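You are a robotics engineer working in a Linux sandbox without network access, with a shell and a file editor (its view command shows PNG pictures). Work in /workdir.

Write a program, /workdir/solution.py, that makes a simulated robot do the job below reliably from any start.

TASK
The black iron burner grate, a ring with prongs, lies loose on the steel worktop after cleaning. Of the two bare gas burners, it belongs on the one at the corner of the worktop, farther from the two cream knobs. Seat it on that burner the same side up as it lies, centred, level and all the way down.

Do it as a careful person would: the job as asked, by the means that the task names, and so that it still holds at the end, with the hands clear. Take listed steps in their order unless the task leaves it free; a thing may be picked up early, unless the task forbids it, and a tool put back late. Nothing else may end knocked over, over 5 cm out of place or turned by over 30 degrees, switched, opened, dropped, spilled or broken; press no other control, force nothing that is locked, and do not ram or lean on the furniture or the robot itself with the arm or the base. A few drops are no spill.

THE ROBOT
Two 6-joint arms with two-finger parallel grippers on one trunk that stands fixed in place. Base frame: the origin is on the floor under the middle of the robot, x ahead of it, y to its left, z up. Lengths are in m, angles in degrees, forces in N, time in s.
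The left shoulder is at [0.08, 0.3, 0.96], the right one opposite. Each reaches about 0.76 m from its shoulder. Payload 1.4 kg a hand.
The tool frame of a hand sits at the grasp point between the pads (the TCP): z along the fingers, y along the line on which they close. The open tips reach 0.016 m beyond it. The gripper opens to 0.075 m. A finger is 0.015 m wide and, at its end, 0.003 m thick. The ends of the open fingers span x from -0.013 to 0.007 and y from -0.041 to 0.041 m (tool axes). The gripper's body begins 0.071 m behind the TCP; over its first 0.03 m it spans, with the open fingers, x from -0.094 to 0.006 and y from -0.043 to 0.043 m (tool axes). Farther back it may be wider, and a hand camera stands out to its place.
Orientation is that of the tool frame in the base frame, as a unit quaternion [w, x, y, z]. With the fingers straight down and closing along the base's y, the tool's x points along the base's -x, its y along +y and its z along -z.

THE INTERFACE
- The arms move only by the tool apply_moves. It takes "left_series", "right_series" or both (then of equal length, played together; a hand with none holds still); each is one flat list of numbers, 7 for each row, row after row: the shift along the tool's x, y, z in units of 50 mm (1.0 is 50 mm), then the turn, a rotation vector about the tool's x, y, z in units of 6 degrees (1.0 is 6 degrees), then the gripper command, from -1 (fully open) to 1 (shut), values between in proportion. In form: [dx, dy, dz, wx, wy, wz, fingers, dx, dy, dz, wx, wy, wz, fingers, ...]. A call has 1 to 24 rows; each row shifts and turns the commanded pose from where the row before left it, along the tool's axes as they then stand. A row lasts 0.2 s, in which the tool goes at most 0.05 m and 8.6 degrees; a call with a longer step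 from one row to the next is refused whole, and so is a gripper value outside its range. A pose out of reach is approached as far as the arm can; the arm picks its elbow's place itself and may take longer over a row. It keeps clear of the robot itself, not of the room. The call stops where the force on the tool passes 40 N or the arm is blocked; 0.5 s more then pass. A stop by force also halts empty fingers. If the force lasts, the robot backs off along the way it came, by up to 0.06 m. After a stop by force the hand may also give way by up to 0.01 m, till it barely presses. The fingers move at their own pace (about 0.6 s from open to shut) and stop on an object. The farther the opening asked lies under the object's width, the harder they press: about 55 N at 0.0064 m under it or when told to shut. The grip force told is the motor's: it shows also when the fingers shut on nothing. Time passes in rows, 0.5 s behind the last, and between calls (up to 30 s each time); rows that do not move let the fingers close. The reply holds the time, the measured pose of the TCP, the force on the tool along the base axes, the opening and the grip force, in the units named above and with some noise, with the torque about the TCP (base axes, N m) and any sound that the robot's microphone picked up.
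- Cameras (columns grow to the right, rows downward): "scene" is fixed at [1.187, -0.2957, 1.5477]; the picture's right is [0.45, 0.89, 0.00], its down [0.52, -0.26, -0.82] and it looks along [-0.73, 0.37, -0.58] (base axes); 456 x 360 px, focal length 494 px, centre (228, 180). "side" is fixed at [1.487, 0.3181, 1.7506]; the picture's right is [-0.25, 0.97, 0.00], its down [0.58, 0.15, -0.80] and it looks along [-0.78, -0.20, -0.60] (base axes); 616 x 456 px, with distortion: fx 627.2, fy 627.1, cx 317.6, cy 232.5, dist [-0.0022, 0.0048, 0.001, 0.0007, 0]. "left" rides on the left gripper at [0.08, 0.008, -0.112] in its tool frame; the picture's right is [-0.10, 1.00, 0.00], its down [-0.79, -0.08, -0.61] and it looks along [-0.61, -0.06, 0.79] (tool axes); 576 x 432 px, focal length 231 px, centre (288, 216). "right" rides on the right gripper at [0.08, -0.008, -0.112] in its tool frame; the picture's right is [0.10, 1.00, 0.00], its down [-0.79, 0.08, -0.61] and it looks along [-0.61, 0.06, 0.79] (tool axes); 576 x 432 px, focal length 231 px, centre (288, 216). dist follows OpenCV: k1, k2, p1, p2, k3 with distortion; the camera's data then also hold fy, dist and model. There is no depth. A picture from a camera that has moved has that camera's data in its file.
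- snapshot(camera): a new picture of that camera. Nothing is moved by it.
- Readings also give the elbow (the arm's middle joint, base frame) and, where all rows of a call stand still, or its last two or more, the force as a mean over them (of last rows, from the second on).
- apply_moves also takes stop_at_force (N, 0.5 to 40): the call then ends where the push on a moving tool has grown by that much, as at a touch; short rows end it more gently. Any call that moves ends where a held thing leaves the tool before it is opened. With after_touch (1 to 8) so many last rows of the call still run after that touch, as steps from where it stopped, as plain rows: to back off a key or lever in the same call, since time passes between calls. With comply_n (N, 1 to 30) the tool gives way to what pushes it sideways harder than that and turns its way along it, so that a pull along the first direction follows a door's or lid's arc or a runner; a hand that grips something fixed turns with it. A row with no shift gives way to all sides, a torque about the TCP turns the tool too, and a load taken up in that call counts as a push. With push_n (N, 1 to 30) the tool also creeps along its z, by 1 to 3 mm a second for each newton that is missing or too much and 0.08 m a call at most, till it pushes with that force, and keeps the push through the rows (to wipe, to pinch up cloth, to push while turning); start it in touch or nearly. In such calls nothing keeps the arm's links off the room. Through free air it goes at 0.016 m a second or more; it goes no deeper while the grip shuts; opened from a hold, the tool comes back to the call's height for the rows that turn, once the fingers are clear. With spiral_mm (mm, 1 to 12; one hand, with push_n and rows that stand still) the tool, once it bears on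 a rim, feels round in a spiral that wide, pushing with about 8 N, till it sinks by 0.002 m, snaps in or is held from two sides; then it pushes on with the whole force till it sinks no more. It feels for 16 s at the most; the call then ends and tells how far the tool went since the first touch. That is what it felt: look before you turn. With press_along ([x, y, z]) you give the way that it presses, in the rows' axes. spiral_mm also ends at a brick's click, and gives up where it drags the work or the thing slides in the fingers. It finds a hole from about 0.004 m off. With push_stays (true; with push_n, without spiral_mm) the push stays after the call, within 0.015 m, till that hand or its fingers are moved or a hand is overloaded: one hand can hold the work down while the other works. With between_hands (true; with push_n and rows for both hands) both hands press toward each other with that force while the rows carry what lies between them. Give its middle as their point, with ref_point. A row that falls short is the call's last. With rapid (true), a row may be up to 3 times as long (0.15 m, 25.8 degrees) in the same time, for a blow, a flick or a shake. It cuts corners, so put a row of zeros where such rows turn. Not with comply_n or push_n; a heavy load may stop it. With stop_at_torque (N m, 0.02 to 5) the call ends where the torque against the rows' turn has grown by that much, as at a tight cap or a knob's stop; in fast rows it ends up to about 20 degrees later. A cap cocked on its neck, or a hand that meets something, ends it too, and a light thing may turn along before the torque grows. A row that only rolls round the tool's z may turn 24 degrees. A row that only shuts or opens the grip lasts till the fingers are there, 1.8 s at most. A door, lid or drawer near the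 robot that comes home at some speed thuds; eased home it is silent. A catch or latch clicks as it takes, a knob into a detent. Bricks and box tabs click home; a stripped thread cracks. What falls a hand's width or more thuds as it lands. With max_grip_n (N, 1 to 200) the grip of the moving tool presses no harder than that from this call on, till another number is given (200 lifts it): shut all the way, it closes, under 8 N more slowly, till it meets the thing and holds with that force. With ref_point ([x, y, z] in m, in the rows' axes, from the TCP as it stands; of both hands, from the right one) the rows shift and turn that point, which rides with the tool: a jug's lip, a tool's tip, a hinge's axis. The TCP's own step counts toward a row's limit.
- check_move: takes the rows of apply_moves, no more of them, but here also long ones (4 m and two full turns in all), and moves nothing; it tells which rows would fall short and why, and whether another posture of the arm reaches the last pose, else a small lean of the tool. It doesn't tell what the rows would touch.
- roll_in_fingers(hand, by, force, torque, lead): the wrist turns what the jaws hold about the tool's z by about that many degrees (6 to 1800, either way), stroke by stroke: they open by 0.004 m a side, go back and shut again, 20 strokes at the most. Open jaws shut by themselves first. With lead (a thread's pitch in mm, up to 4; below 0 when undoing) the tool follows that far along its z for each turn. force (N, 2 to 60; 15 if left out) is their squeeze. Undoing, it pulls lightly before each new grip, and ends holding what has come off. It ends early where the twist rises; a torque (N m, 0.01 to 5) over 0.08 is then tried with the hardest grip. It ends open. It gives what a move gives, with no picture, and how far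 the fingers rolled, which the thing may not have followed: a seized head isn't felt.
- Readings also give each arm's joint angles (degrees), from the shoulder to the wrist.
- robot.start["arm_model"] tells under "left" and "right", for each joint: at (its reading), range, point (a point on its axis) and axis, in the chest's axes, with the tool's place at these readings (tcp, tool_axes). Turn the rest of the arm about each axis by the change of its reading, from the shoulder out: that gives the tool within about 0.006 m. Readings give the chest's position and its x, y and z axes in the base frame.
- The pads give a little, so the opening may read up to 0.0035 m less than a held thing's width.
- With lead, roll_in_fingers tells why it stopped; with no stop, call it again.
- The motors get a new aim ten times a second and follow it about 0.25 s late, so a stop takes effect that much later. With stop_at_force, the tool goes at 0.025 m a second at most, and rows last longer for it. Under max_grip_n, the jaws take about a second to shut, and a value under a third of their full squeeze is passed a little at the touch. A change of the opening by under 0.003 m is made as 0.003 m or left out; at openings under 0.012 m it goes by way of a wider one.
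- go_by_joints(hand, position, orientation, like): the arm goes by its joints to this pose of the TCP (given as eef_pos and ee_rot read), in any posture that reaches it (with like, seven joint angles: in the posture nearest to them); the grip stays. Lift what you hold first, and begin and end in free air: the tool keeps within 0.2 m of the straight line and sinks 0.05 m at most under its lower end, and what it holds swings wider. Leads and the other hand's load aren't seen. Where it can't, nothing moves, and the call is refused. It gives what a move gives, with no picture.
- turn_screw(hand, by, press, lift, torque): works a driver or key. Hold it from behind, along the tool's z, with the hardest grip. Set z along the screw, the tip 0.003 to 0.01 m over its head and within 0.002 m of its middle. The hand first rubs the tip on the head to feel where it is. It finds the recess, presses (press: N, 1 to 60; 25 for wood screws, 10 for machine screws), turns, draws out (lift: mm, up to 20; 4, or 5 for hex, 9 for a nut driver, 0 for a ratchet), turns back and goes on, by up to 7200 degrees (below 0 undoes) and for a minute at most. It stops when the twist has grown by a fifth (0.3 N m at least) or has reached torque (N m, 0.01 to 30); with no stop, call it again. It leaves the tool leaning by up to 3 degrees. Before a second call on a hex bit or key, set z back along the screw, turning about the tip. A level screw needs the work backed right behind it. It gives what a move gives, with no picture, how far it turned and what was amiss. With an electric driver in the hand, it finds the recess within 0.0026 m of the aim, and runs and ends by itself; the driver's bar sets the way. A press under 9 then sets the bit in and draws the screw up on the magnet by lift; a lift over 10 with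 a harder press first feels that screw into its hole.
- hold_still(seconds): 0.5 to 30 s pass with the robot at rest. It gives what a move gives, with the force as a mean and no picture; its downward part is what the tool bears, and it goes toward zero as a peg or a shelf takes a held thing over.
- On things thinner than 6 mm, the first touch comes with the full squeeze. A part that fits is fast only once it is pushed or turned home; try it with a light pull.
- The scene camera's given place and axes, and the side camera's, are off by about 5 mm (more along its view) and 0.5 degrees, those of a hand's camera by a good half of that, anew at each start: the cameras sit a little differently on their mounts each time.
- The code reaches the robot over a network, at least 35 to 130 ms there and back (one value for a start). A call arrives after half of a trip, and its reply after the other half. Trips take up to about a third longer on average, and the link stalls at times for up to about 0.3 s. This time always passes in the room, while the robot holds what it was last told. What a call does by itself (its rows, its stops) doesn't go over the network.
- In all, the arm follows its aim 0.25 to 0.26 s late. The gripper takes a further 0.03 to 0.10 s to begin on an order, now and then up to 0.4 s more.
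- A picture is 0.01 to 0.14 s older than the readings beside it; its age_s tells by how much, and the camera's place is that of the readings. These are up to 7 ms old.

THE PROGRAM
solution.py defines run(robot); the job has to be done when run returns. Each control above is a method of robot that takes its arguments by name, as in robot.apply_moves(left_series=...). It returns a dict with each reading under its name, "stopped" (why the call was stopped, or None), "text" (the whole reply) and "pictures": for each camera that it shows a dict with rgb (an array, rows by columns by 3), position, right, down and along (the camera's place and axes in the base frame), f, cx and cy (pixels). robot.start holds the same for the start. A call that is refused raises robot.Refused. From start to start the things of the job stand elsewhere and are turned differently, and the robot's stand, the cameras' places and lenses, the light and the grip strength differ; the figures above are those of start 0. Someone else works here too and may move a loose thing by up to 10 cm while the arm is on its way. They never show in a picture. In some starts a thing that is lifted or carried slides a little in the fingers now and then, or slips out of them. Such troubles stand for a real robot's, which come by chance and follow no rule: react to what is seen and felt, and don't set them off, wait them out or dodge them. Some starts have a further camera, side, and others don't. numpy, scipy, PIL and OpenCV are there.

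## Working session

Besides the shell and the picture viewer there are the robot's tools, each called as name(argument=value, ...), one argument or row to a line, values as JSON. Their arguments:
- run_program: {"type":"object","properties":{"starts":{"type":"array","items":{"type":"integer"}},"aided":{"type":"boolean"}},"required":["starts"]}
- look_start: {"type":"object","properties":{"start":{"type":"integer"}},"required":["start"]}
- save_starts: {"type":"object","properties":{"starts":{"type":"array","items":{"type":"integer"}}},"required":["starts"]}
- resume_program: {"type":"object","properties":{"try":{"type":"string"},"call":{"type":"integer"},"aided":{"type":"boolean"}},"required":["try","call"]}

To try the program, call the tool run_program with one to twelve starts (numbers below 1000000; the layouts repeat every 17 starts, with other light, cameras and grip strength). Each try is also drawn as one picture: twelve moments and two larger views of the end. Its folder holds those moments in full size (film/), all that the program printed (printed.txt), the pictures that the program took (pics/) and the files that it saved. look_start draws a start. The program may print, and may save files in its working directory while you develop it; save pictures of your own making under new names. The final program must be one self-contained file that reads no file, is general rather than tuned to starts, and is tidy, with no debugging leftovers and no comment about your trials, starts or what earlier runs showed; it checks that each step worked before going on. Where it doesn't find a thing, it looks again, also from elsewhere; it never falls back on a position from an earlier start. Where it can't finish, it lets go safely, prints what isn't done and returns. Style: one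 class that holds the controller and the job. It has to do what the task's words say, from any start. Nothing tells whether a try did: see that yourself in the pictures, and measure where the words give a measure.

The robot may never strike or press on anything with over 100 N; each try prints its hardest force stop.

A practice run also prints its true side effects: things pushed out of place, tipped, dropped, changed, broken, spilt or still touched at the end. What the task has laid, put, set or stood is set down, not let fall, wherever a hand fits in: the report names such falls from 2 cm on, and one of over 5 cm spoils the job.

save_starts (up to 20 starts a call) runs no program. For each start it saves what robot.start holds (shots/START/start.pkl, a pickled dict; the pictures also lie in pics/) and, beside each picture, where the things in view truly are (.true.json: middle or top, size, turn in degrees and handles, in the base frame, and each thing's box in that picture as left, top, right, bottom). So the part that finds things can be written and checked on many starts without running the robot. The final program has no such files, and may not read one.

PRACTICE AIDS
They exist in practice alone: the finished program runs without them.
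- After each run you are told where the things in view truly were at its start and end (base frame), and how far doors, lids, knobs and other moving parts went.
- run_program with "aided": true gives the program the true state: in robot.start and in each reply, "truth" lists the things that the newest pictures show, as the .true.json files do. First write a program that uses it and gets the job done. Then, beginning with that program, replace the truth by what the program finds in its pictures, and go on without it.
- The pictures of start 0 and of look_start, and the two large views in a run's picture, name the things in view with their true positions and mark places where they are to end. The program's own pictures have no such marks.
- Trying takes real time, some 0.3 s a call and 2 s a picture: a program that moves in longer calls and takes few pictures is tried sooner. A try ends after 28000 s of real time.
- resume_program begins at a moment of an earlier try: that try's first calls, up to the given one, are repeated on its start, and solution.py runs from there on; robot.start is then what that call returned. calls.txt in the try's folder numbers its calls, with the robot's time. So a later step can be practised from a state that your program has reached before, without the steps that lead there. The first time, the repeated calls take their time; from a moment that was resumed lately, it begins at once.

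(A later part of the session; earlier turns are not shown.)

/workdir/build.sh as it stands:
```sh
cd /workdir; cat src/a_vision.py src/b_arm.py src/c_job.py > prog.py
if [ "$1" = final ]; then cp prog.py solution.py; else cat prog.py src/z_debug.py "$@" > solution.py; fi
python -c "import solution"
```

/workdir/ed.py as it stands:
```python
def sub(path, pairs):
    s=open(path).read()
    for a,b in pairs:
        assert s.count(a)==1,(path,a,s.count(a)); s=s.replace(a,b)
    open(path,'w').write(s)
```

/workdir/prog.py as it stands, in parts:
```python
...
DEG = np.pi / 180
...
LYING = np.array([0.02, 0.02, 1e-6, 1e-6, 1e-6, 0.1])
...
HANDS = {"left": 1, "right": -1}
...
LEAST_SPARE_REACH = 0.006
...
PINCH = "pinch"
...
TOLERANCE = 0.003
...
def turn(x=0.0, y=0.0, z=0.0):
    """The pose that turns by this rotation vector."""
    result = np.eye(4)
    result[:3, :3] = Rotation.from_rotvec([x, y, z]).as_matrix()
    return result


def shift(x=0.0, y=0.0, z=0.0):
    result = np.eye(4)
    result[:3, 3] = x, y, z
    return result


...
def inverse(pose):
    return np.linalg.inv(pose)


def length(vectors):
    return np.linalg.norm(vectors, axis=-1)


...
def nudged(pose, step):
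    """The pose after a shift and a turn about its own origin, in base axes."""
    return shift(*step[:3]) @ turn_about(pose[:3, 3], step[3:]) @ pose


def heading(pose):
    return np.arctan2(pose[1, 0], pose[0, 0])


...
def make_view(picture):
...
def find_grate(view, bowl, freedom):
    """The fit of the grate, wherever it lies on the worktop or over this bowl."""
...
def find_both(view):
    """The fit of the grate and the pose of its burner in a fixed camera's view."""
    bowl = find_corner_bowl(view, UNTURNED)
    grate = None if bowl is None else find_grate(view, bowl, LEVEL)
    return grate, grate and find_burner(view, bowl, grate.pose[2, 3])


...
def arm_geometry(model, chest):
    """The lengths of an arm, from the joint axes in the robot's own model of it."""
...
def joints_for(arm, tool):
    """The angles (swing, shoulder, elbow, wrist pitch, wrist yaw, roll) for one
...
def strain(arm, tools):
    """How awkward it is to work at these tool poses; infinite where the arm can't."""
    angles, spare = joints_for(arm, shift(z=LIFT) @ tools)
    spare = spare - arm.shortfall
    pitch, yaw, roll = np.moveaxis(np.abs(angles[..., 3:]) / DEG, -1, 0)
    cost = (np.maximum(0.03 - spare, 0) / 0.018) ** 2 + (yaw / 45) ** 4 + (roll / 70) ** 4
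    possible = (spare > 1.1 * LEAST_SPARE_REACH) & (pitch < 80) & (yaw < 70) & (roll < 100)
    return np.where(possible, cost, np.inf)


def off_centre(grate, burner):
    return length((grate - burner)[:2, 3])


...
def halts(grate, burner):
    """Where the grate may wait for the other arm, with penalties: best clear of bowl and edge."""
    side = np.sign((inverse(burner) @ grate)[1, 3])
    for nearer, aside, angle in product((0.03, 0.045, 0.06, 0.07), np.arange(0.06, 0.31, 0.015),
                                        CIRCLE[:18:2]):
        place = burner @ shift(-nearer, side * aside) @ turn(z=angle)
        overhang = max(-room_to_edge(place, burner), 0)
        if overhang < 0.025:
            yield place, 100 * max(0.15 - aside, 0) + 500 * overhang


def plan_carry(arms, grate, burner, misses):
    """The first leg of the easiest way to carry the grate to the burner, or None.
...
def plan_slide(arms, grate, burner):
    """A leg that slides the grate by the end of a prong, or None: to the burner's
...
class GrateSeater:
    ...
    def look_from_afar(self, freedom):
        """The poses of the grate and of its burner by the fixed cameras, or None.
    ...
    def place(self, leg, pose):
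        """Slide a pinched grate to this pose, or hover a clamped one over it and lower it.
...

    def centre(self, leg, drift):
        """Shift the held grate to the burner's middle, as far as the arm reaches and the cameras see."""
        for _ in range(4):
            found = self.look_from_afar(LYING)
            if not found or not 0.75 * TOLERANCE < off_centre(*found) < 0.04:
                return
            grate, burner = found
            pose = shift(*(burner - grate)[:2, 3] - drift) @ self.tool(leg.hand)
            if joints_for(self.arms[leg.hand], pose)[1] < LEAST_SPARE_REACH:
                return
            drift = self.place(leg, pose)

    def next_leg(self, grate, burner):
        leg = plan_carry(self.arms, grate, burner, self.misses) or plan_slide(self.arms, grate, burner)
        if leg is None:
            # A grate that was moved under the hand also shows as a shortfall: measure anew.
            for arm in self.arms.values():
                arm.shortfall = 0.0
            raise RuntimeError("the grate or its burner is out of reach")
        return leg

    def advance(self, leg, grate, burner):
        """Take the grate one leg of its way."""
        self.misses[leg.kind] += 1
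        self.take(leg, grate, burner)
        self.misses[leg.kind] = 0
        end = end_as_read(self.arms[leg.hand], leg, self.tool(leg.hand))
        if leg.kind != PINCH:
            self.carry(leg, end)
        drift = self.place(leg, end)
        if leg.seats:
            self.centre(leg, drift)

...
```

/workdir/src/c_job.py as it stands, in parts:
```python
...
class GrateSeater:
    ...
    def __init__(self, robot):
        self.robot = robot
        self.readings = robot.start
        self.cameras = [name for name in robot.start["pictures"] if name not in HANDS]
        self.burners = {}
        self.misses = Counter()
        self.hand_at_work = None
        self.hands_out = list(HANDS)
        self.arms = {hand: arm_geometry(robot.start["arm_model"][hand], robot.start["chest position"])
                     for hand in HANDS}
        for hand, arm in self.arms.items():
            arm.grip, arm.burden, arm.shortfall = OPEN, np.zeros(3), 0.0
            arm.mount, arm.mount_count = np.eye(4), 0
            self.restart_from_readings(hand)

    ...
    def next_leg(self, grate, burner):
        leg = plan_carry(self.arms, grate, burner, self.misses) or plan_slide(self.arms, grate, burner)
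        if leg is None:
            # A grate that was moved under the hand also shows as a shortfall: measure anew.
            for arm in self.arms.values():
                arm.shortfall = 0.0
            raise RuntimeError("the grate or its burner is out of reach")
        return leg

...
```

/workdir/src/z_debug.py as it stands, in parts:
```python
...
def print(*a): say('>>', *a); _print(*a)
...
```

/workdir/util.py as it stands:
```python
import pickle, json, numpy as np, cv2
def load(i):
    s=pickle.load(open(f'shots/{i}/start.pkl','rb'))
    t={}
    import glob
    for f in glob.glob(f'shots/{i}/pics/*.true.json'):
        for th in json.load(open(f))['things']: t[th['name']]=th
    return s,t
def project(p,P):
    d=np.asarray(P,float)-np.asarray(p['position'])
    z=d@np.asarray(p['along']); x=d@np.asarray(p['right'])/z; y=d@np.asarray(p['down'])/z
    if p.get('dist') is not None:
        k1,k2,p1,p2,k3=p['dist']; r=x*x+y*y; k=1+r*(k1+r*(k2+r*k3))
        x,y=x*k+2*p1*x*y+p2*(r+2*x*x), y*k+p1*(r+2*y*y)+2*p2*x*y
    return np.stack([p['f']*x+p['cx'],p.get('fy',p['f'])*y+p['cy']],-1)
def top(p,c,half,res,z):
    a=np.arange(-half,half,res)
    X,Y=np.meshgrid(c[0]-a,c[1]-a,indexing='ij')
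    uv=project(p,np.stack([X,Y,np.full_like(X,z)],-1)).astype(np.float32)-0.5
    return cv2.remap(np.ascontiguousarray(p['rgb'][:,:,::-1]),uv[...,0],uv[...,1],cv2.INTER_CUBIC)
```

run_program(
  starts=[39,74,75,77,78,79,80,81,91,175,192,209],
)

```text
start 39: the program ran to its end; ended at 502 s after 348 calls; force stops 0; side effects: none; picture: runs/025_start39/film.png
truly, at the start (base frame, m): burner grate middle [0.678, -0.224, 0.922], turned -165.0 degrees; right burner's grate seat top [0.679, 0.107, 0.91], turned -180.0 degrees; oven temperature dial middle [0.661, 0.22, 0.726], turned to 0.0 degrees (shut 0.0, open 260.0); drip bowl middle [0.679, 0.107, 0.893], turned -180.0 degrees
truly, at the end (base frame, m): burner grate middle [0.679, 0.107, 0.92], turned -176.0 degrees; right burner's grate seat top [0.679, 0.107, 0.91], turned -180.0 degrees
truly, parts that move: oven temperature dial turns from 0 (shut) to 260 (open) degrees: 0 at the start, 0 to 0 on the way, 0 at the end; oven mode dial turns from 0 (shut) to 270 (open) degrees: 0 at the start, 0 to 0 on the way, 0 at the end
A step failed: the grate isn't where it was seen.
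Done: the grate was last seen 0 mm from the corner burner's middle.

start 74: the program ran to its end; ended at 188 s after 124 calls; force stops 0; side effects: none; picture: runs/025_start74/film.png
truly, at the start (base frame, m): burner grate middle [0.628, -0.179, 0.922], turned 158.0 degrees; right burner's grate seat top [0.629, 0.107, 0.91], turned -180.0 degrees; oven temperature dial middle [0.611, 0.22, 0.726], turned to 0.0 degrees (shut 0.0, open 260.0); drip bowl middle [0.629, 0.107, 0.893], turned -180.0 degrees
truly, at the end (base frame, m): burner grate middle [0.629, 0.108, 0.92], turned 177.0 degrees; right burner's grate seat top [0.629, 0.107, 0.91], turned -180.0 degrees
truly, parts that move: oven temperature dial turns from 0 (shut) to 260 (open) degrees: 0 at the start, 0 to 0 on the way, 0 at the end
A step failed: stopped in row 9 (left hand): the held thing left the tool; the commanded pose is now the measured one.
A step failed: stopped in row 6 (left hand): the held thing left the tool; the commanded pose is now the measured one.
A step failed: stopped in row 4 (left hand): the held thing left the tool; the commanded pose is now the measured one.
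Done: the grate was last seen 1 mm from the corner burner's middle.

start 75: the program ran to its end; ended at 59 s after 33 calls; force stops 0; side effects: none; picture: runs/025_start75/film.png
truly, at the start (base frame, m): burner grate middle [0.582, -0.121, 0.922], turned 111.0 degrees; right burner's grate seat top [0.629, 0.157, 0.91], turned -180.0 degrees; drip bowl middle [0.629, 0.157, 0.893], turned -180.0 degrees
truly, at the end (base frame, m): burner grate middle [0.63, 0.157, 0.92], turned 176.0 degrees; right burner's grate seat top [0.629, 0.157, 0.91], turned -180.0 degrees
Done: the grate was last seen 1 mm from the corner burner's middle.

start 77: the program ran to its end; ended at 63 s after 38 calls; force stops 0; side effects: none; picture: runs/025_start77/film.png
truly, at the start (base frame, m): burner grate middle [0.596, -0.1, 0.922], turned 17.0 degrees; right burner's grate seat top [0.629, 0.107, 0.91], turned -180.0 degrees; oven temperature dial middle [0.611, 0.22, 0.726], turned to 0.0 degrees (shut 0.0, open 260.0); drip bowl middle [0.629, 0.107, 0.893], turned -180.0 degrees
truly, at the end (base frame, m): burner grate middle [0.63, 0.106, 0.92], turned 17.0 degrees; right burner's grate seat top [0.629, 0.107, 0.91], turned -180.0 degrees
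truly, parts that move: oven temperature dial turns from 0 (shut) to 260 (open) degrees: 0 at the start, 0 to 0 on the way, 0 at the end
Done: the grate was last seen 1 mm from the corner burner's middle.

start 78: the program ran to its end; ended at 63 s after 45 calls; force stops 0; side effects: none; picture: runs/025_start78/film.png
truly, at the start (base frame, m): burner grate middle [0.576, -0.171, 0.922], turned -77.0 degrees; right burner's grate seat top [0.629, 0.057, 0.91], turned -180.0 degrees; oven temperature dial middle [0.611, 0.17, 0.726], turned to 0.0 degrees (shut 0.0, open 260.0); drip bowl middle [0.629, 0.057, 0.893], turned -180.0 degrees
truly, at the end (base frame, m): burner grate middle [0.63, 0.056, 0.92], turned -89.0 degrees; right burner's grate seat top [0.629, 0.057, 0.91], turned -180.0 degrees
truly, parts that move: oven temperature dial turns from 0 (shut) to 260 (open) degrees: 0 at the start, 0 to 0 on the way, 0 at the end; oven mode dial turns from 0 (shut) to 270 (open) degrees: 0 at the start, 0 to 0 on the way, 0 at the end
Done: the grate was last seen 1 mm from the corner burner's middle.

start 79: the program ran to its end; ended at 60 s after 38 calls; force stops 0; side effects: none; picture: runs/025_start79/film.png
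truly, at the start (base frame, m): burner grate middle [0.608, -0.162, 0.922], turned 117.0 degrees; right burner's grate seat top [0.629, 0.057, 0.91], turned -180.0 degrees; oven temperature dial middle [0.611, 0.17, 0.726], turned to 0.0 degrees (shut 0.0, open 260.0); drip bowl middle [0.629, 0.057, 0.893], turned -180.0 degrees
truly, at the end (base frame, m): burner grate middle [0.628, 0.059, 0.92], turned 92.0 degrees; right burner's grate seat top [0.629, 0.057, 0.91], turned -180.0 degrees
truly, parts that move: oven temperature dial turns from 0 (shut) to 260 (open) degrees: 0 at the start, 0 to 0 on the way, 0 at the end
Done: the grate was last seen 1 mm from the corner burner's middle.

start 80: the program ran to its end; ended at 132 s after 83 calls; force stops 0; side effects: none; picture: runs/025_start80/film.png
truly, at the start (base frame, m): burner grate middle [0.572, -0.093, 0.922], turned -148.0 degrees; right burner's grate seat top [0.629, 0.157, 0.91], turned -180.0 degrees; oven temperature dial middle [0.611, 0.27, 0.726], turned to 0.0 degrees (shut 0.0, open 260.0); drip bowl middle [0.629, 0.157, 0.893], turned -180.0 degrees
truly, at the end (base frame, m): burner grate middle [0.63, 0.16, 0.92], turned -98.0 degrees; right burner's grate seat top [0.629, 0.157, 0.91], turned -180.0 degrees
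truly, parts that move: oven temperature dial turns from 0 (shut) to 260 (open) degrees: 0 at the start, 0 to 0 on the way, 0 at the end; oven mode dial turns from 0 (shut) to 270 (open) degrees: 0 at the start, 0 to 0 on the way, 0 at the end
A step failed: the grate isn't where it was seen.
Done: the grate was last seen 2 mm from the corner burner's middle.

start 81: the program ran to its end; ended at 59 s after 38 calls; force stops 0; side effects: none; picture: runs/025_start81/film.png
truly, at the start (base frame, m): burner grate middle [0.595, -0.159, 0.922], turned -32.0 degrees; right burner's grate seat top [0.629, 0.057, 0.91], turned -180.0 degrees; drip bowl middle [0.629, 0.057, 0.893], turned -180.0 degrees
truly, at the end (base frame, m): burner grate middle [0.628, 0.058, 0.92], turned 2.0 degrees; right burner's grate seat top [0.629, 0.057, 0.91], turned -180.0 degrees
Done: the grate was last seen 1 mm from the corner burner's middle.

start 91: the program ran to its end; ended at 92 s after 57 calls; force stops 0; side effects: none; picture: runs/025_start91/film.png
truly, at the start (base frame, m): burner grate middle [0.628, -0.179, 0.922], turned 158.0 degrees; right burner's grate seat top [0.629, 0.107, 0.91], turned -180.0 degrees; oven temperature dial middle [0.611, 0.22, 0.726], turned to 0.0 degrees (shut 0.0, open 260.0); drip bowl middle [0.629, 0.107, 0.893], turned -180.0 degrees
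truly, at the end (base frame, m): burner grate middle [0.63, 0.11, 0.92], turned 171.0 degrees; right burner's grate seat top [0.629, 0.107, 0.91], turned -180.0 degrees
truly, parts that move: oven temperature dial turns from 0 (shut) to 260 (open) degrees: 0 at the start, 0 to 0 on the way, 0 at the end
Done: the grate was last seen 2 mm from the corner burner's middle.

start 175: the program ran to its end; ended at 90 s after 56 calls; force stops 0; side effects: none; picture: runs/025_start175/film.png
truly, at the start (base frame, m): burner grate middle [0.678, -0.224, 0.922], turned -165.0 degrees; right burner's grate seat top [0.679, 0.107, 0.91], turned -180.0 degrees; oven temperature dial middle [0.661, 0.22, 0.726], turned to 0.0 degrees (shut 0.0, open 260.0); drip bowl middle [0.679, 0.107, 0.893], turned -180.0 degrees
truly, at the end (base frame, m): burner grate middle [0.679, 0.108, 0.92], turned -83.0 degrees; right burner's grate seat top [0.679, 0.107, 0.91], turned -180.0 degrees
truly, parts that move: oven temperature dial turns from 0 (shut) to 260 (open) degrees: 0 at the start, 0 to 0 on the way, 0 at the end
Done: the grate was last seen 1 mm from the corner burner's middle.

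start 192: the program ran to its end; ended at 126 s after 83 calls; force stops 0; side effects: none; picture: runs/025_start192/film.png
truly, at the start (base frame, m): burner grate middle [0.678, -0.224, 0.922], turned -165.0 degrees; right burner's grate seat top [0.679, 0.107, 0.91], turned -180.0 degrees; oven temperature dial middle [0.661, 0.22, 0.726], turned to 0.0 degrees (shut 0.0, open 260.0); drip bowl middle [0.679, 0.107, 0.893], turned -180.0 degrees
truly, at the end (base frame, m): burner grate middle [0.678, 0.109, 0.92], turned -179.0 degrees; right burner's grate seat top [0.679, 0.107, 0.91], turned -180.0 degrees
truly, parts that move: oven temperature dial turns from 0 (shut) to 260 (open) degrees: 0 at the start, 0 to 0 on the way, 0 at the end
A step failed: the grate isn't where it was seen.
Done: the grate was last seen 1 mm from the corner burner's middle.

start 209: the program ran to its end; ended at 233 s after 164 calls; force stops 0; side effects: none; picture: runs/025_start209/film.png
truly, at the start (base frame, m): burner grate middle [0.678, -0.224, 0.922], turned -165.0 degrees; right burner's grate seat top [0.679, 0.107, 0.91], turned -180.0 degrees; oven temperature dial middle [0.661, 0.22, 0.726], turned to 0.0 degrees (shut 0.0, open 260.0); drip bowl middle [0.679, 0.107, 0.893], turned -180.0 degrees
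truly, at the end (base frame, m): burner grate middle [0.678, 0.11, 0.92], turned -179.0 degrees; right burner's grate seat top [0.679, 0.107, 0.91], turned -180.0 degrees
truly, parts that move: oven temperature dial turns from 0 (shut) to 260 (open) degrees: 0 at the start, 0 to 0 on the way, 0 at the end; oven mode dial turns from 0 (shut) to 270 (open) degrees: 0 at the start, 0 to 0 on the way, 0 at the end
A step failed: the grate isn't where it was seen.
Done: the grate was last seen 2 mm from the corner burner's middle.
```

```bash
cd /workdir && cat > t_seq.py <<'E'
from dev import *
import glob,json,sys
def pic(f):
    c=json.load(open(f[:-4]+'.json')); c['rgb']=cv2.imread(f)[...,::-1]; return c
for run in sys.argv[1:]:
    print('---',run); B={}
    for f in sorted(glob.glob(f'runs/{run}/pics/*.png'))[4:]:
        n=f.split('/')[-1][:-4]; c=n[4:]
        if c in ('scene','side'):
            v=make_view(pic(f))
            if c not in B: g,B[c]=find_both(v); print('burner',B[c][:3,3].round(3),end='')
            else: g=find_grate(v,B[c],LYING)
            print('\n'+n[:3] if c=='scene' else '',g and f"{((g.pose-B[c])[:2,3]*1000).round(1)} {round((heading(g.pose)/DEG+45)%90-45)} n{g.count}",end=' ')
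        else: print(c[0].upper(),end='')
    print()
E
python t_seq.py 025_start39 025_start209
```

```text
--- 025_start39
burner [0.695 0.118 0.909]
004 [  -0.6 -329.4] 15 n811 burner [0.675 0.109 0.913] [  -4.3 -330.9] 14 n775 RR
020 [  65.8 -316.1] 14 n810  [  61.6 -317.6] 14 n773 RRR
048 [ -25.6 -324.1] 13 n816  [ -28.9 -325.5] 13 n781 RRRR
089 [ -38.8 -155. ] 2 n731  [ -40.2 -155.8] 1 n612 RRRR
125 [ -38.7 -155.7] 1 n748  [ -40.1 -156.6] 1 n615 RRRR
163 [ -41.3 -155.3] 1 n733  [ -42.7 -156.3] 1 n621 RRRR
201 [ -38.1 -152.5] 2 n733  [ -39.5 -153.4] 1 n606 RRRR
238 [ -37.6 -154.9] 1 n732  [ -39.  -155.7] 1 n608 RRR
273 [ -40.3 -154.2] 1 n744  [ -41.7 -155.2] 1 n614 RRRR
301 [ -39.4 -156.9] 1 n744  [ -40.9 -157.8] 0 n625 RRR
329 [ -39.6 -152.6] 1 n729  [ -41.  -153.4] 1 n607 RRRR
359 [ -44.9 -152.5] 4 n733  [ -46.2 -153.4] 4 n611 LLL
377 None  [ 0.1 -0.4] 4 n104 
385 [0.1 0.4] 4 n179  [ 0.3 -0.4] 4 n120 
--- 025_start209
burner [0.672 0.11  0.906]
004 [   2.1 -332.8] 15 n791 burner [0.668 0.109 0.911] [  -2.7 -331.8] 14 n738 RR
020 [ -46.4 -417.4] 14 n774  [ -52.7 -414.8] 13 n732 RRRR
056 [ -41.1 -159.8] 1 n655  [ -43.6 -158.6] 0 n605 LLLL
085 None  None 
095 [-4.   3.6] 1 n173  [-3.7  3.2] 0 n149 LLLL
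121 None  None 
130 [0.5 4.5] 1 n170  [0.6 3.7] 0 n148 LLLL
150 None  None 
159 [0.4 5.9] 1 n173  [0.8 5.2] 0 n151 LLL
181 None  None 
190 [-1.1  2.1] 2 n168  [-0.8  1.6] 1 n149 
```

```bash
cd /workdir && cat > t_read.py <<'E'
from dev import *
import glob
R=[];C=[]
for r in sorted(glob.glob('runs/0*/log.pkl')):
    if int(r[5:8])<9: continue
    leg=None
    for k,a,o in pickle.load(open(r,'rb')):
        if k=='leg': leg,t0,prev=a,None,None
        if k=='state' and leg is not None and a==leg.hand and o['truth'] and o['who'] and getattr(leg,'kind',0)!='pinch' and hasattr(leg,'end'):
            c=(o['tool']@inverse(leg.hold))[:2,3]; t=np.array(o['truth']['centre'][:2])
            if o['who']==['take','set_grip']: c0,t0=c,t
            if o['who'][-1] in('set_down','place') and o['load']==0 and t0 is not None:
                want=((leg.end-leg.start)@inverse(leg.hold))[:2,3]
                if prev is None: R.append([length(want),*(t-t0-want),*(t-t0-(c-c0))])
                else: C.append(t-prev[1]-(c-prev[0]))
                prev=c,t
R=np.array(R)*1000; s=R[:,0]<70
for n,m in(('short',s),('long',~s)): print(n,m.sum(),'miss of plan rms',np.sqrt((R[m,1:3]**2).mean(0)).round(1),'miss of readings rms',np.sqrt((R[m,3:]**2).mean(0)).round(1))
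print(R[s].round(1)); print('between set-downs',len(C),np.sqrt((np.array(C)**2).mean(0)).round(4)*1000)
E
python t_read.py
```

```text
Traceback (most recent call last):
  File "/workdir/t_read.py", line 17, in <module>
    R=np.array(R)*1000; s=R[:,0]<70
                          ~^^^^^
IndexError: too many indices for array: array is 1-dimensional, but 2 were indexed
```

```bash
cd /workdir && sed -i "s/if o\['who'\]==\['take','set_grip'\]/if o['who'][-2:]==['take','set_grip']/" t_read.py && python t_read.py
```

```text
short 15 miss of plan rms [1.3 1.8] miss of readings rms [0.5 0.9]
long 46 miss of plan rms [3.3 3.3] miss of readings rms [1.9 3.6]
[[ 4.2  1.8  0.  -0.1 -1.3]
 [ 5.9  0.2 -0.3 -0.5 -0. ]
 [ 6.9 -0.  -0.4 -0.5  1.1]
 [ 6.   0.2 -1.6 -0.1 -0.8]
 [59.3  0.7  1.6  0.3  0.8]
 [47.8 -2.   3.   0.3  0.5]
 [ 5.8  1.2  1.4 -1.  -0.7]
 [50.4 -0.7 -1.5 -0.  -0.7]
 [52.  -2.7 -0.   0.7  0.7]
 [32.2 -0.8 -1.4 -0.1 -1.5]
 [12.1  0.1 -0.8 -0.2  0.3]
 [ 5.6 -0.5 -3.4 -0.7 -0.9]
 [ 7.6  1.1 -0.8  0.1  0. ]
 [14.7 -1.6 -1.6 -0.7 -0.7]
 [56.3 -1.8 -3.5 -0.7 -1.8]]
between set-downs 13 [0.5 1. ]
```

```bash
cd /workdir && mkdir -p my/src_020 && cp src/*.py my/src_020/ && cat > t_mc2.py <<'E'
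from dev import *
from multiprocessing import Pool
s,t=load(5); L=[]
for i in range(17):
    _,t=load(i); L.append((t["right burner's grate seat"]['top'],t['burner grate']['centre'],t['burner grate']['yaw']))
def one(a):
    k,lay=a; r=np.random.default_rng(k); b,g,yaw=L[lay]; e=r.normal(size=3)*0.006; an=r.uniform(0,7); d=r.uniform(0.03,0.1)*(k%2)
    B=shift(*b+e)@turn(z=r.normal(1,.6)*DEG); G=shift(*e)@shift(max(g[0]+d*np.cos(an),b[0]-.12),g[1]+d*np.sin(an),.91)@turn(z=yaw*DEG if k%4<2 else r.uniform(0,7))
    arms={h:arm_geometry(s['arm_model'][h],s['chest position']) for h in HANDS}; true={h:r.normal(0.002,0.004)-e[0] for h in HANDS}
    for a in arms.values(): a.shortfall=0
    o=''; tilts=[]
    for n in range(12):
        l=plan_carry(arms,G,B,Counter()) or plan_slide(arms,G,B)
        if l is None:
            o+='X'
            for a in arms.values(): a.shortfall=0
            continue
        a=arms[l.hand]; sf=true[l.hand]+r.normal(0,0.0015); a.shortfall=max(sf,0)
        if joints_for(a,l.start)[1]-sf<LEAST_SPARE_REACH: o+='f'; continue
        o+=('s' if l.seats else 'p') if l.kind==PINCH else l.hand[0].upper(); G=l.end@inverse(l.hold)
        if l.kind!=PINCH: tilts.append(l.kind[2])
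        if off_centre(G,B)<1e-3: return o,tilts
        G=nudged(G,r.normal(size=6)*[.003,.004,0,0,0,2*DEG]+[0,-.003,0,0,0,0])
    return o+'!',tilts
with Pool() as p:
    for name,lays in ('far',(5,5,14,15,5)),('near',(0,1,2,3,4,6,7,8,9,10,11,12,13,16,0)):
        R=p.map(one,[(k,lays[k%len(lays)]) for k in range(600)]); print(name,Counter(r[0] for r in R).most_common(),sorted(Counter(t for r in R for t in r[1]).items()))
E
echo before; OMP_NUM_THREADS=1 timeout 250 python t_mc2.py
python - <<'E'
from ed import sub
sub('src/b_arm.py',[
("(np.maximum(0.03 - spare, 0) / 0.018) ** 2","(np.maximum(0.033 - spare, 0) / 0.018) ** 4"),
("""        if overhang < 0.025:
            yield place, 100 * max(0.15 - aside, 0) + 500 * overhang
""","""        if overhang < 0.025 and off_centre(grate, place) > 0.012:
            yield place, 50 * max(0.15 - aside, 0) + 500 * overhang
""")])
s=open('src/c_job.py').read()
a=s.index('    def centre(self'); b=s.index('    def next_leg(')
s=s[:a]+'''    def centre(self, leg, end, drift):
        """Shift the held grate to the burner's middle, as far as the arm reaches.

        Where the cameras don't see past the arm, the readings tell what is missing."""
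        middle = end @ inverse(leg.hold)
        for _ in range(4):
            tool, found = self.tool(leg.hand), self.look_from_afar(LYING)
            held = tool @ inverse(leg.hold)
            grate, burner = found or (held, middle)
            way = (burner - grate)[:2, 3]
            middle, pose = shift(*way) @ held, shift(*way - drift) @ tool
            in_reach = joints_for(self.arms[leg.hand], pose)[1] > LEAST_SPARE_REACH
            if not (in_reach and 0.75 * TOLERANCE < length(way) < 0.04):
                return
            drift = self.place(leg, pose)

'''+s[b:]
s=s.replace("self.centre(leg, drift)","self.centre(leg, end, drift)")
open('src/c_job.py','w').write(s)
E
cat src/a_vision.py src/b_arm.py src/c_job.py > prog.py; echo after; OMP_NUM_THREADS=1 timeout 250 python t_mc2.py
```

```text
before
far [('RL', 409), ('pRL', 88), ('RRL', 41), ('RfRL', 18), ('RRRL', 7), ('pRfRL', 6), ('RRRRL', 5), ('pRRL', 4), ('RRRRRRL', 4), ('RRRRRL', 3), ('pRRRL', 3), ('RfRRL', 3), ('RRfRL', 2), ('fpRL', 2), ('fRL', 1), ('RfRRRRL', 1), ('pRfRRRRL', 1), ('RfRRRL', 1), ('pRfRRL', 1)] [(40, 27), (44, 523), (48, 809)]
near [('RL', 289), ('L', 218), ('R', 80), ('fRL', 5), ('pRL', 4), ('pL', 3), ('fL', 1)] [(30, 18), (35, 197), (40, 279), (44, 166), (48, 238)]
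after
far [('RL', 482), ('pRL', 100), ('RfRL', 8), ('RRL', 5), ('pRfRL', 3), ('fpRL', 2)] [(40, 14), (44, 310), (48, 892)]
near [('RL', 308), ('L', 203), ('R', 79), ('pRL', 4), ('fRL', 3), ('pL', 3)] [(30, 22), (35, 216), (40, 277), (44, 166), (48, 234)]
```

```bash
cd /workdir && bash build.sh final && cp solution.py my/final_026.py && md5sum solution.py && OMP_NUM_THREADS=1 timeout 400 python t_mc.py | tail -14
```

```text
dbf0d471ec6b89302c03ce4fba982a47  solution.py
time 0.08693814277648926
0.62 R     R     R     R     RL    RL    RL    RL    L    
0.64 R     R     RL    RL    RL    RL    RL    RL    L    
0.66 R     RL    RL    RL    RL    RL    RL    RL    L    
0.68 Rs    RLs   RL    RL    RL    RL    RL    RL    L    
0.70 Rs    RLs   RLs   RLs   RL    RL    RL    RL    L    
0.72 X     X     RLs   RLs   RLs   RLs   RLs   RL    L    
0.74 X     X     X     X     X     X     X     X     Ls   
0.76 X     X     X     X     X     X     X     X     Ls   
0.78 X     X     X     X     X     X     X     X     X    
[('RL', 985), ('L', 427), ('R', 144), ('pRL', 117), ('pL', 19), ('RLs', 3), ('pRLs', 2), ('X', 2), ('pR', 1)] least room -0.021207314855440446
('X', 9, 15, array([ 0.683, -0.071]), array([0.691, 0.162]))
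('X', 9, 5, array([ 0.788, -0.218]), array([0.69 , 0.112]))
```

run_program(
  starts=[39,209,226,243,260,277,218,235,219,236,221,222],
)

```text
start 39: the program ran to its end; ended at 100 s after 60 calls; force stops 0; side effects: none; picture: runs/026_start39/film.png
truly, at the start (base frame, m): burner grate middle [0.678, -0.224, 0.922], turned -165.0 degrees; right burner's grate seat top [0.679, 0.107, 0.91], turned -180.0 degrees; oven temperature dial middle [0.661, 0.22, 0.726], turned to 0.0 degrees (shut 0.0, open 260.0); drip bowl middle [0.679, 0.107, 0.893], turned -180.0 degrees
truly, at the end (base frame, m): burner grate middle [0.678, 0.109, 0.92], turned -84.0 degrees; right burner's grate seat top [0.679, 0.107, 0.91], turned -180.0 degrees
truly, parts that move: oven temperature dial turns from 0 (shut) to 260 (open) degrees: 0 at the start, 0 to 0 on the way, 0 at the end; oven mode dial turns from 0 (shut) to 270 (open) degrees: 0 at the start, 0 to 0 on the way, 0 at the end
Done: the grate was last seen 2 mm from the corner burner's middle.

start 209: the program ran to its end; ended at 526 s after 351 calls; force stops 0; side effects: none; picture: runs/026_start209/film.png
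truly, at the start (base frame, m): burner grate middle [0.678, -0.224, 0.922], turned -165.0 degrees; right burner's grate seat top [0.679, 0.107, 0.91], turned -180.0 degrees; oven temperature dial middle [0.661, 0.22, 0.726], turned to 0.0 degrees (shut 0.0, open 260.0); drip bowl middle [0.679, 0.107, 0.893], turned -180.0 degrees
truly, at the end (base frame, m): burner grate middle [0.681, 0.109, 0.92], turned -176.0 degrees; right burner's grate seat top [0.679, 0.107, 0.91], turned -180.0 degrees
truly, parts that move: oven temperature dial turns from 0 (shut) to 260 (open) degrees: 0 at the start, 0 to 0 on the way, 0 at the end; oven mode dial turns from 0 (shut) to 270 (open) degrees: 0 at the start, 0 to 0 on the way, 0 at the end
A step failed: the grate isn't where it was seen.
Done: the grate was last seen 2 mm from the corner burner's middle.

start 226: the program ran to its end; ended at 188 s after 132 calls; force stops 0; side effects: none; picture: runs/026_start226/film.png
truly, at the start (base frame, m): burner grate middle [0.678, -0.224, 0.922], turned -165.0 degrees; right burner's grate seat top [0.679, 0.107, 0.91], turned -180.0 degrees; oven temperature dial middle [0.661, 0.22, 0.726], turned to 0.0 degrees (shut 0.0, open 260.0); drip bowl middle [0.679, 0.107, 0.893], turned -180.0 degrees
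truly, at the end (base frame, m): burner grate middle [0.68, 0.107, 0.92], turned -84.0 degrees; right burner's grate seat top [0.679, 0.107, 0.91], turned -180.0 degrees
truly, parts that move: oven temperature dial turns from 0 (shut) to 260 (open) degrees: 0 at the start, 0 to 0 on the way, 0 at the end
A step failed: stopped in row 7 (right hand): the held thing left the tool; the commanded pose is now the measured one.
A step failed: stopped in row 12 (right hand): the held thing left the tool; the commanded pose is now the measured one.
Done: the grate was last seen 1 mm from the corner burner's middle.

start 243: the program ran to its end; ended at 144 s after 100 calls; force stops 0; side effects: none; picture: runs/026_start243/film.png
truly, at the start (base frame, m): burner grate middle [0.678, -0.224, 0.922], turned -165.0 degrees; right burner's grate seat top [0.679, 0.107, 0.91], turned -180.0 degrees; oven temperature dial middle [0.661, 0.22, 0.726], turned to 0.0 degrees (shut 0.0, open 260.0); drip bowl middle [0.679, 0.107, 0.893], turned -180.0 degrees
truly, at the end (base frame, m): burner grate middle [0.68, 0.108, 0.92], turned -90.0 degrees; right burner's grate seat top [0.679, 0.107, 0.91], turned -180.0 degrees
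truly, parts that move: oven temperature dial turns from 0 (shut) to 260 (open) degrees: 0 at the start, 0 to 0 on the way, 0 at the end; oven mode dial turns from 0 (shut) to 270 (open) degrees: 0 at the start, 0 to 0 on the way, 0 at the end
A step failed: stopped in row 7 (right hand): the held thing left the tool; the commanded pose is now the measured one.
Done: the grate was last seen 2 mm from the corner burner's middle.

start 260: the program ran to its end; ended at 129 s after 79 calls; force stops 0; side effects: none; picture: runs/026_start260/film.png
truly, at the start (base frame, m): burner grate middle [0.678, -0.224, 0.922], turned -165.0 degrees; right burner's grate seat top [0.679, 0.107, 0.91], turned -180.0 degrees; oven temperature dial middle [0.661, 0.22, 0.726], turned to 0.0 degrees (shut 0.0, open 260.0); drip bowl middle [0.679, 0.107, 0.893], turned -180.0 degrees
truly, at the end (base frame, m): burner grate middle [0.678, 0.11, 0.92], turned -85.0 degrees; right burner's grate seat top [0.679, 0.107, 0.91], turned -180.0 degrees
truly, parts that move: oven temperature dial turns from 0 (shut) to 260 (open) degrees: 0 at the start, 0 to 0 on the way, 0 at the end
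A step failed: stopped in row 6 (left hand): the held thing left the tool; the commanded pose is now the measured one.
Done: the grate was last seen 1 mm from the corner burner's middle.

start 277: the program ran to its end; ended at 137 s after 97 calls; force stops 0; side effects: none; picture: runs/026_start277/film.png
truly, at the start (base frame, m): burner grate middle [0.678, -0.224, 0.922], turned -165.0 degrees; right burner's grate seat top [0.679, 0.107, 0.91], turned -180.0 degrees; oven temperature dial middle [0.661, 0.22, 0.726], turned to 0.0 degrees (shut 0.0, open 260.0); drip bowl middle [0.679, 0.107, 0.893], turned -180.0 degrees
truly, at the end (base frame, m): burner grate middle [0.678, 0.108, 0.92], turned -89.0 degrees; right burner's grate seat top [0.679, 0.107, 0.91], turned -180.0 degrees
truly, parts that move: oven temperature dial turns from 0 (shut) to 260 (open) degrees: 0 at the start, 0 to 0 on the way, 0 at the end; oven mode dial turns from 0 (shut) to 270 (open) degrees: 0 at the start, 0 to 0 on the way, 0 at the end
A step failed: stopped in row 10 (right hand): the held thing left the tool; the commanded pose is now the measured one.
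Done: the grate was last seen 2 mm from the corner burner's middle.

start 218: the program ran to its end; ended at 98 s after 64 calls; force stops 0; side effects: none; picture: runs/026_start218/film.png
truly, at the start (base frame, m): burner grate middle [0.675, -0.17, 0.922], turned -151.0 degrees; right burner's grate seat top [0.679, 0.157, 0.91], turned -180.0 degrees; oven temperature dial middle [0.661, 0.27, 0.726], turned to 0.0 degrees (shut 0.0, open 260.0); drip bowl middle [0.679, 0.157, 0.893], turned -180.0 degrees
truly, at the end (base frame, m): burner grate middle [0.677, 0.157, 0.92], turned -89.0 degrees; right burner's grate seat top [0.679, 0.157, 0.91], turned -180.0 degrees
truly, parts that move: oven temperature dial turns from 0 (shut) to 260 (open) degrees: 0 at the start, 0 to 0 on the way, 0 at the end; oven mode dial turns from 0 (shut) to 270 (open) degrees: 0 at the start, 0 to 0 on the way, 0 at the end
Done: the grate was last seen 2 mm from the corner burner's middle.

start 235: the program ran to its end; ended at 99 s after 67 calls; force stops 0; side effects: none; picture: runs/026_start235/film.png
truly, at the start (base frame, m): burner grate middle [0.675, -0.17, 0.922], turned -151.0 degrees; right burner's grate seat top [0.679, 0.157, 0.91], turned -180.0 degrees; oven temperature dial middle [0.661, 0.27, 0.726], turned to 0.0 degrees (shut 0.0, open 260.0); drip bowl middle [0.679, 0.157, 0.893], turned -180.0 degrees
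truly, at the end (base frame, m): burner grate middle [0.679, 0.159, 0.92], turned -90.0 degrees; right burner's grate seat top [0.679, 0.157, 0.91], turned -180.0 degrees
truly, parts that move: oven temperature dial turns from 0 (shut) to 260 (open) degrees: 0 at the start, 0 to 0 on the way, 0 at the end
Done: the grate was last seen 0 mm from the corner burner's middle.

start 219: the program ran to its end; ended at 110 s after 75 calls; force stops 0; side effects: none; picture: runs/026_start219/film.png
truly, at the start (base frame, m): burner grate middle [0.686, -0.162, 0.922], turned -117.0 degrees; right burner's grate seat top [0.679, 0.157, 0.91], turned -180.0 degrees; drip bowl middle [0.679, 0.157, 0.893], turned -180.0 degrees
truly, at the end (base frame, m): burner grate middle [0.681, 0.156, 0.92], turned -89.0 degrees; right burner's grate seat top [0.679, 0.157, 0.91], turned -180.0 degrees
truly, parts that move: oven mode dial turns from 0 (shut) to 270 (open) degrees: 0 at the start, 0 to 0 on the way, 0 at the end
Done: the grate was last seen 2 mm from the corner burner's middle.

start 236: the program ran to its end; ended at 132 s after 84 calls; force stops 0; side effects: none; picture: runs/026_start236/film.png
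truly, at the start (base frame, m): burner grate middle [0.686, -0.162, 0.922], turned -117.0 degrees; right burner's grate seat top [0.679, 0.157, 0.91], turned -180.0 degrees; oven temperature dial middle [0.661, 0.27, 0.726], turned to 0.0 degrees (shut 0.0, open 260.0); drip bowl middle [0.679, 0.157, 0.893], turned -180.0 degrees
truly, at the end (base frame, m): burner grate middle [0.681, 0.159, 0.92], turned -84.0 degrees; right burner's grate seat top [0.679, 0.157, 0.91], turned -180.0 degrees
truly, parts that move: oven temperature dial turns from 0 (shut) to 260 (open) degrees: 0 at the start, 0 to 0 on the way, 0 at the end; oven mode dial turns from 0 (shut) to 270 (open) degrees: 0 at the start, 0 to 0 on the way, 0 at the end
A step failed: the grate isn't where it was seen.
Done: the grate was last seen 1 mm from the corner burner's middle.

start 221: the program ran to its end; ended at 158 s after 101 calls; force stops 0; side effects: none; picture: runs/026_start221/film.png
truly, at the start (base frame, m): burner grate middle [0.615, -0.113, 0.922], turned -146.0 degrees; right burner's grate seat top [0.629, 0.207, 0.91], turned -180.0 degrees; drip bowl middle [0.629, 0.207, 0.893], turned -180.0 degrees
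truly, at the end (base frame, m): burner grate middle [0.629, 0.208, 0.92], turned -102.0 degrees; right burner's grate seat top [0.629, 0.207, 0.91], turned -180.0 degrees
A step failed: the grate isn't where it was seen.
A step failed: stopped in row 8 (left hand): the held thing left the tool; the commanded pose is now the measured one.
Done: the grate was last seen 1 mm from the corner burner's middle.

start 222: the program ran to its end; ended at 117 s after 70 calls; force stops 0; side effects: none; picture: runs/026_start222/film.png
truly, at the start (base frame, m): burner grate middle [0.595, -0.207, 0.922], turned 61.0 degrees; right burner's grate seat top [0.629, 0.107, 0.91], turned -180.0 degrees; oven temperature dial middle [0.611, 0.22, 0.726], turned to 0.0 degrees (shut 0.0, open 260.0); drip bowl middle [0.629, 0.107, 0.893], turned -180.0 degrees
truly, at the end (base frame, m): burner grate middle [0.627, 0.106, 0.92], turned 74.0 degrees; right burner's grate seat top [0.629, 0.107, 0.91], turned -180.0 degrees
truly, parts that move: oven temperature dial turns from 0 (shut) to 260 (open) degrees: 0 at the start, 0 to 0 on the way, 0 at the end
A step failed: stopped in row 7 (right hand): the held thing left the tool; the commanded pose is now the measured one.
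A step failed: stopped in row 8 (right hand): the held thing left the tool; the commanded pose is now the measured one.
Done: the grate was last seen 2 mm from the corner burner's middle.
```

```bash
cd /workdir && md5sum solution.py && python t_seq.py 026_start209 026_start226 026_start277
```

```text
dbf0d471ec6b89302c03ce4fba982a47  solution.py
--- 026_start209
burner [0.672 0.11  0.906]
004 [   2.1 -332.8] 15 n791 burner [0.668 0.109 0.911] [  -2.7 -331.8] 14 n738 RR
020 [ -16. -245.] 15 n800  [ -19.6 -244. ] 14 n746 RRRR
056 [ -40.3 -155.8] 1 n651  [ -42.7 -154.5] 0 n609 LLL
078 None  None 
085 None  None 
092 None  None 
102 [-1.5  4. ] 1 n175  [-1.3  3.5] 0 n154 LLL
120 None  None 
129 [0.8 4.3] 1 n171  [0.8 3.6] 0 n154 LLL
148 None  None 
157 [1.2 6.6] 2 n165  [1.5 5.9] 1 n145 LLL
178 None  None 
187 [0.8 3.8] 2 n163  [0.9 3.2] 1 n142 LLL
208 None  None 
216 [-1.3  3.4] 2 n159  [-1.1  3.2] 2 n142 LLLL
236 None  None 
244 [-0.7  4.5] 3 n159  [-0.8  4.3] 2 n128 LLL
263 None  None 
271 [-0.   4.1] 3 n164  [-0.   3.4] 2 n131 LLLL
291 None  None 
299 [0.4 4.7] 3 n161  [0.5 3.9] 2 n139 LLL
317 None  None 
325 [0.5 3.3] 4 n160  [1.1 2.8] 3 n138 LLL
347 None  None 
355 [-0.5  3.4] 4 n160  [-0.3  2.5] 3 n135 LLL
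371 None  None 
375 None  None 
383 [1.6 1.9] 4 n168  [1.7 1.2] 3 n135 
--- 026_start226
burner [0.679 0.1   0.908]
004 [  -2.8 -331. ] 14 n840 burner [0.681 0.106 0.91 ] [  -2.1 -329.4] 15 n717 RRRRR
039 [   4.  -326.3] 15 n842  [   4.6 -324.7] 15 n715 RRRRR
075 [   2.8 -276. ] 33 n837  [   3.1 -274.6] 33 n734 RRRRR
118 [ -43.2 -137.2] -10 n562  [ -43.9 -136.8] -10 n541 LLL
140 [-2.7  0.2] 5 n179  [-1.7  2.3] 6 n172 
146 [ 1.3 -0.5] 5 n197  [1.2 0.7] 6 n155 
155 [ 1.1 -0.7] 5 n208  [1.2 0.7] 6 n155 
--- 026_start277
burner [0.684 0.113 0.887]
004 [  -0.5 -329.9] 15 n835 burner [0.684 0.103 0.909] [  -2.2 -329.7] 15 n789 RRRR
034 [   4.7 -289.5] 29 n841  [   3.  -289.3] 29 n742 RRRR
076 [ -44.3 -126.3] -9 n594  [ -46.  -125.4] -9 n529 LLL
106 [-0.8  1.7] 2 n142  None 
116 [-0.8  1.7] 2 n181  [-1.8  0.9] 1 n134 
```

```bash
cd /workdir && mkdir -p my/src_026 && cp src/*.py my/src_026/ && python - <<'E'
from ed import sub
sub('src/c_job.py',[
("""        self.misses = Counter()
""","""        self.misses = Counter()
        self.corrections = []
"""),
("""            grate, burner = found or (held, middle)
            way = (burner - grate)[:2, 3]
""","""            way = (self.aim(found[1]) - found[0] if found else middle - held)[:2, 3]
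"""),
("""    def centre(self, leg, end, drift):
""",'''    def aim(self, burner):
        """Where to aim, given what the small corrections so far have each left to be corrected."""
        return shift(*0.8 * sum(self.corrections[1:], np.zeros(2))) @ burner

    def centre(self, leg, end, drift):
'''),
("""        leg = plan_carry(self.arms, grate, burner, self.misses) or plan_slide(self.arms, grate, burner)
""","""        way = (burner - grate)[:2, 3]
        if self.placed:
            self.corrections = self.corrections + [way] if length(way) < 4 * TOLERANCE else []
        aim, self.placed = self.aim(burner), False
        leg = plan_carry(self.arms, grate, aim, self.misses) or plan_slide(self.arms, grate, aim)
"""),
("""            self.centre(leg, end, drift)
""","""            self.centre(leg, end, drift)
        self.placed = True
"""),
("""        self.hand_at_work = None
        self.hands_out = list(HANDS)
""","""        self.placed = False
        self.hand_at_work = None
        self.hands_out = list(HANDS)
""")])
E
bash build.sh
```

```text
(no output)
```

run_program(
  starts=[209,141,124],
  aided=true,
)

```text
start 209: the program ran to its end; ended at 152 s after 103 calls; force stops 0; side effects: none; picture: runs/027_start209/film.png
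truly, at the start (base frame, m): burner grate middle [0.678, -0.224, 0.922], turned -165.0 degrees; right burner's grate seat top [0.679, 0.107, 0.91], turned -180.0 degrees; oven temperature dial middle [0.661, 0.22, 0.726], turned to 0.0 degrees (shut 0.0, open 260.0); drip bowl middle [0.679, 0.107, 0.893], turned -180.0 degrees
truly, at the end (base frame, m): burner grate middle [0.679, 0.108, 0.92], turned -84.0 degrees; right burner's grate seat top [0.679, 0.107, 0.91], turned -180.0 degrees
truly, parts that move: oven temperature dial turns from 0 (shut) to 260 (open) degrees: 0 at the start, 0 to 0 on the way, 0 at the end; oven mode dial turns from 0 (shut) to 270 (open) degrees: 0 at the start, 0 to 0 on the way, 0 at the end
Done: the grate was last seen 0 mm from the corner burner's middle.

start 141: the program ran to its end; ended at 106 s after 70 calls; force stops 0; side effects: none; picture: runs/027_start141/film.png
truly, at the start (base frame, m): burner grate middle [0.678, -0.224, 0.922], turned -165.0 degrees; right burner's grate seat top [0.679, 0.107, 0.91], turned -180.0 degrees; oven temperature dial middle [0.661, 0.22, 0.726], turned to 0.0 degrees (shut 0.0, open 260.0); drip bowl middle [0.679, 0.107, 0.893], turned -180.0 degrees
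truly, at the end (base frame, m): burner grate middle [0.682, 0.111, 0.92], turned -90.0 degrees; right burner's grate seat top [0.679, 0.107, 0.91], turned -180.0 degrees
truly, parts that move: oven temperature dial turns from 0 (shut) to 260 (open) degrees: 0 at the start, 0 to 0 on the way, 0 at the end; oven mode dial turns from 0 (shut) to 270 (open) degrees: 0 at the start, 0 to 0 on the way, 0 at the end
Done: the grate was last seen 3 mm from the corner burner's middle.

start 124: the program ran to its end; ended at 110 s after 72 calls; force stops 0; side effects: none; picture: runs/027_start124/film.png
truly, at the start (base frame, m): burner grate middle [0.678, -0.224, 0.922], turned -165.0 degrees; right burner's grate seat top [0.679, 0.107, 0.91], turned -180.0 degrees; oven temperature dial middle [0.661, 0.22, 0.726], turned to 0.0 degrees (shut 0.0, open 260.0); drip bowl middle [0.679, 0.107, 0.893], turned -180.0 degrees
truly, at the end (base frame, m): burner grate middle [0.679, 0.106, 0.92], turned -84.0 degrees; right burner's grate seat top [0.679, 0.107, 0.91], turned -180.0 degrees
truly, parts that move: oven temperature dial turns from 0 (shut) to 260 (open) degrees: 0 at the start, 0 to 0 on the way, 0 at the end; oven mode dial turns from 0 (shut) to 270 (open) degrees: 0 at the start, 0 to 0 on the way, 0 at the end
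Done: the grate was last seen 1 mm from the corner burner's middle.
```

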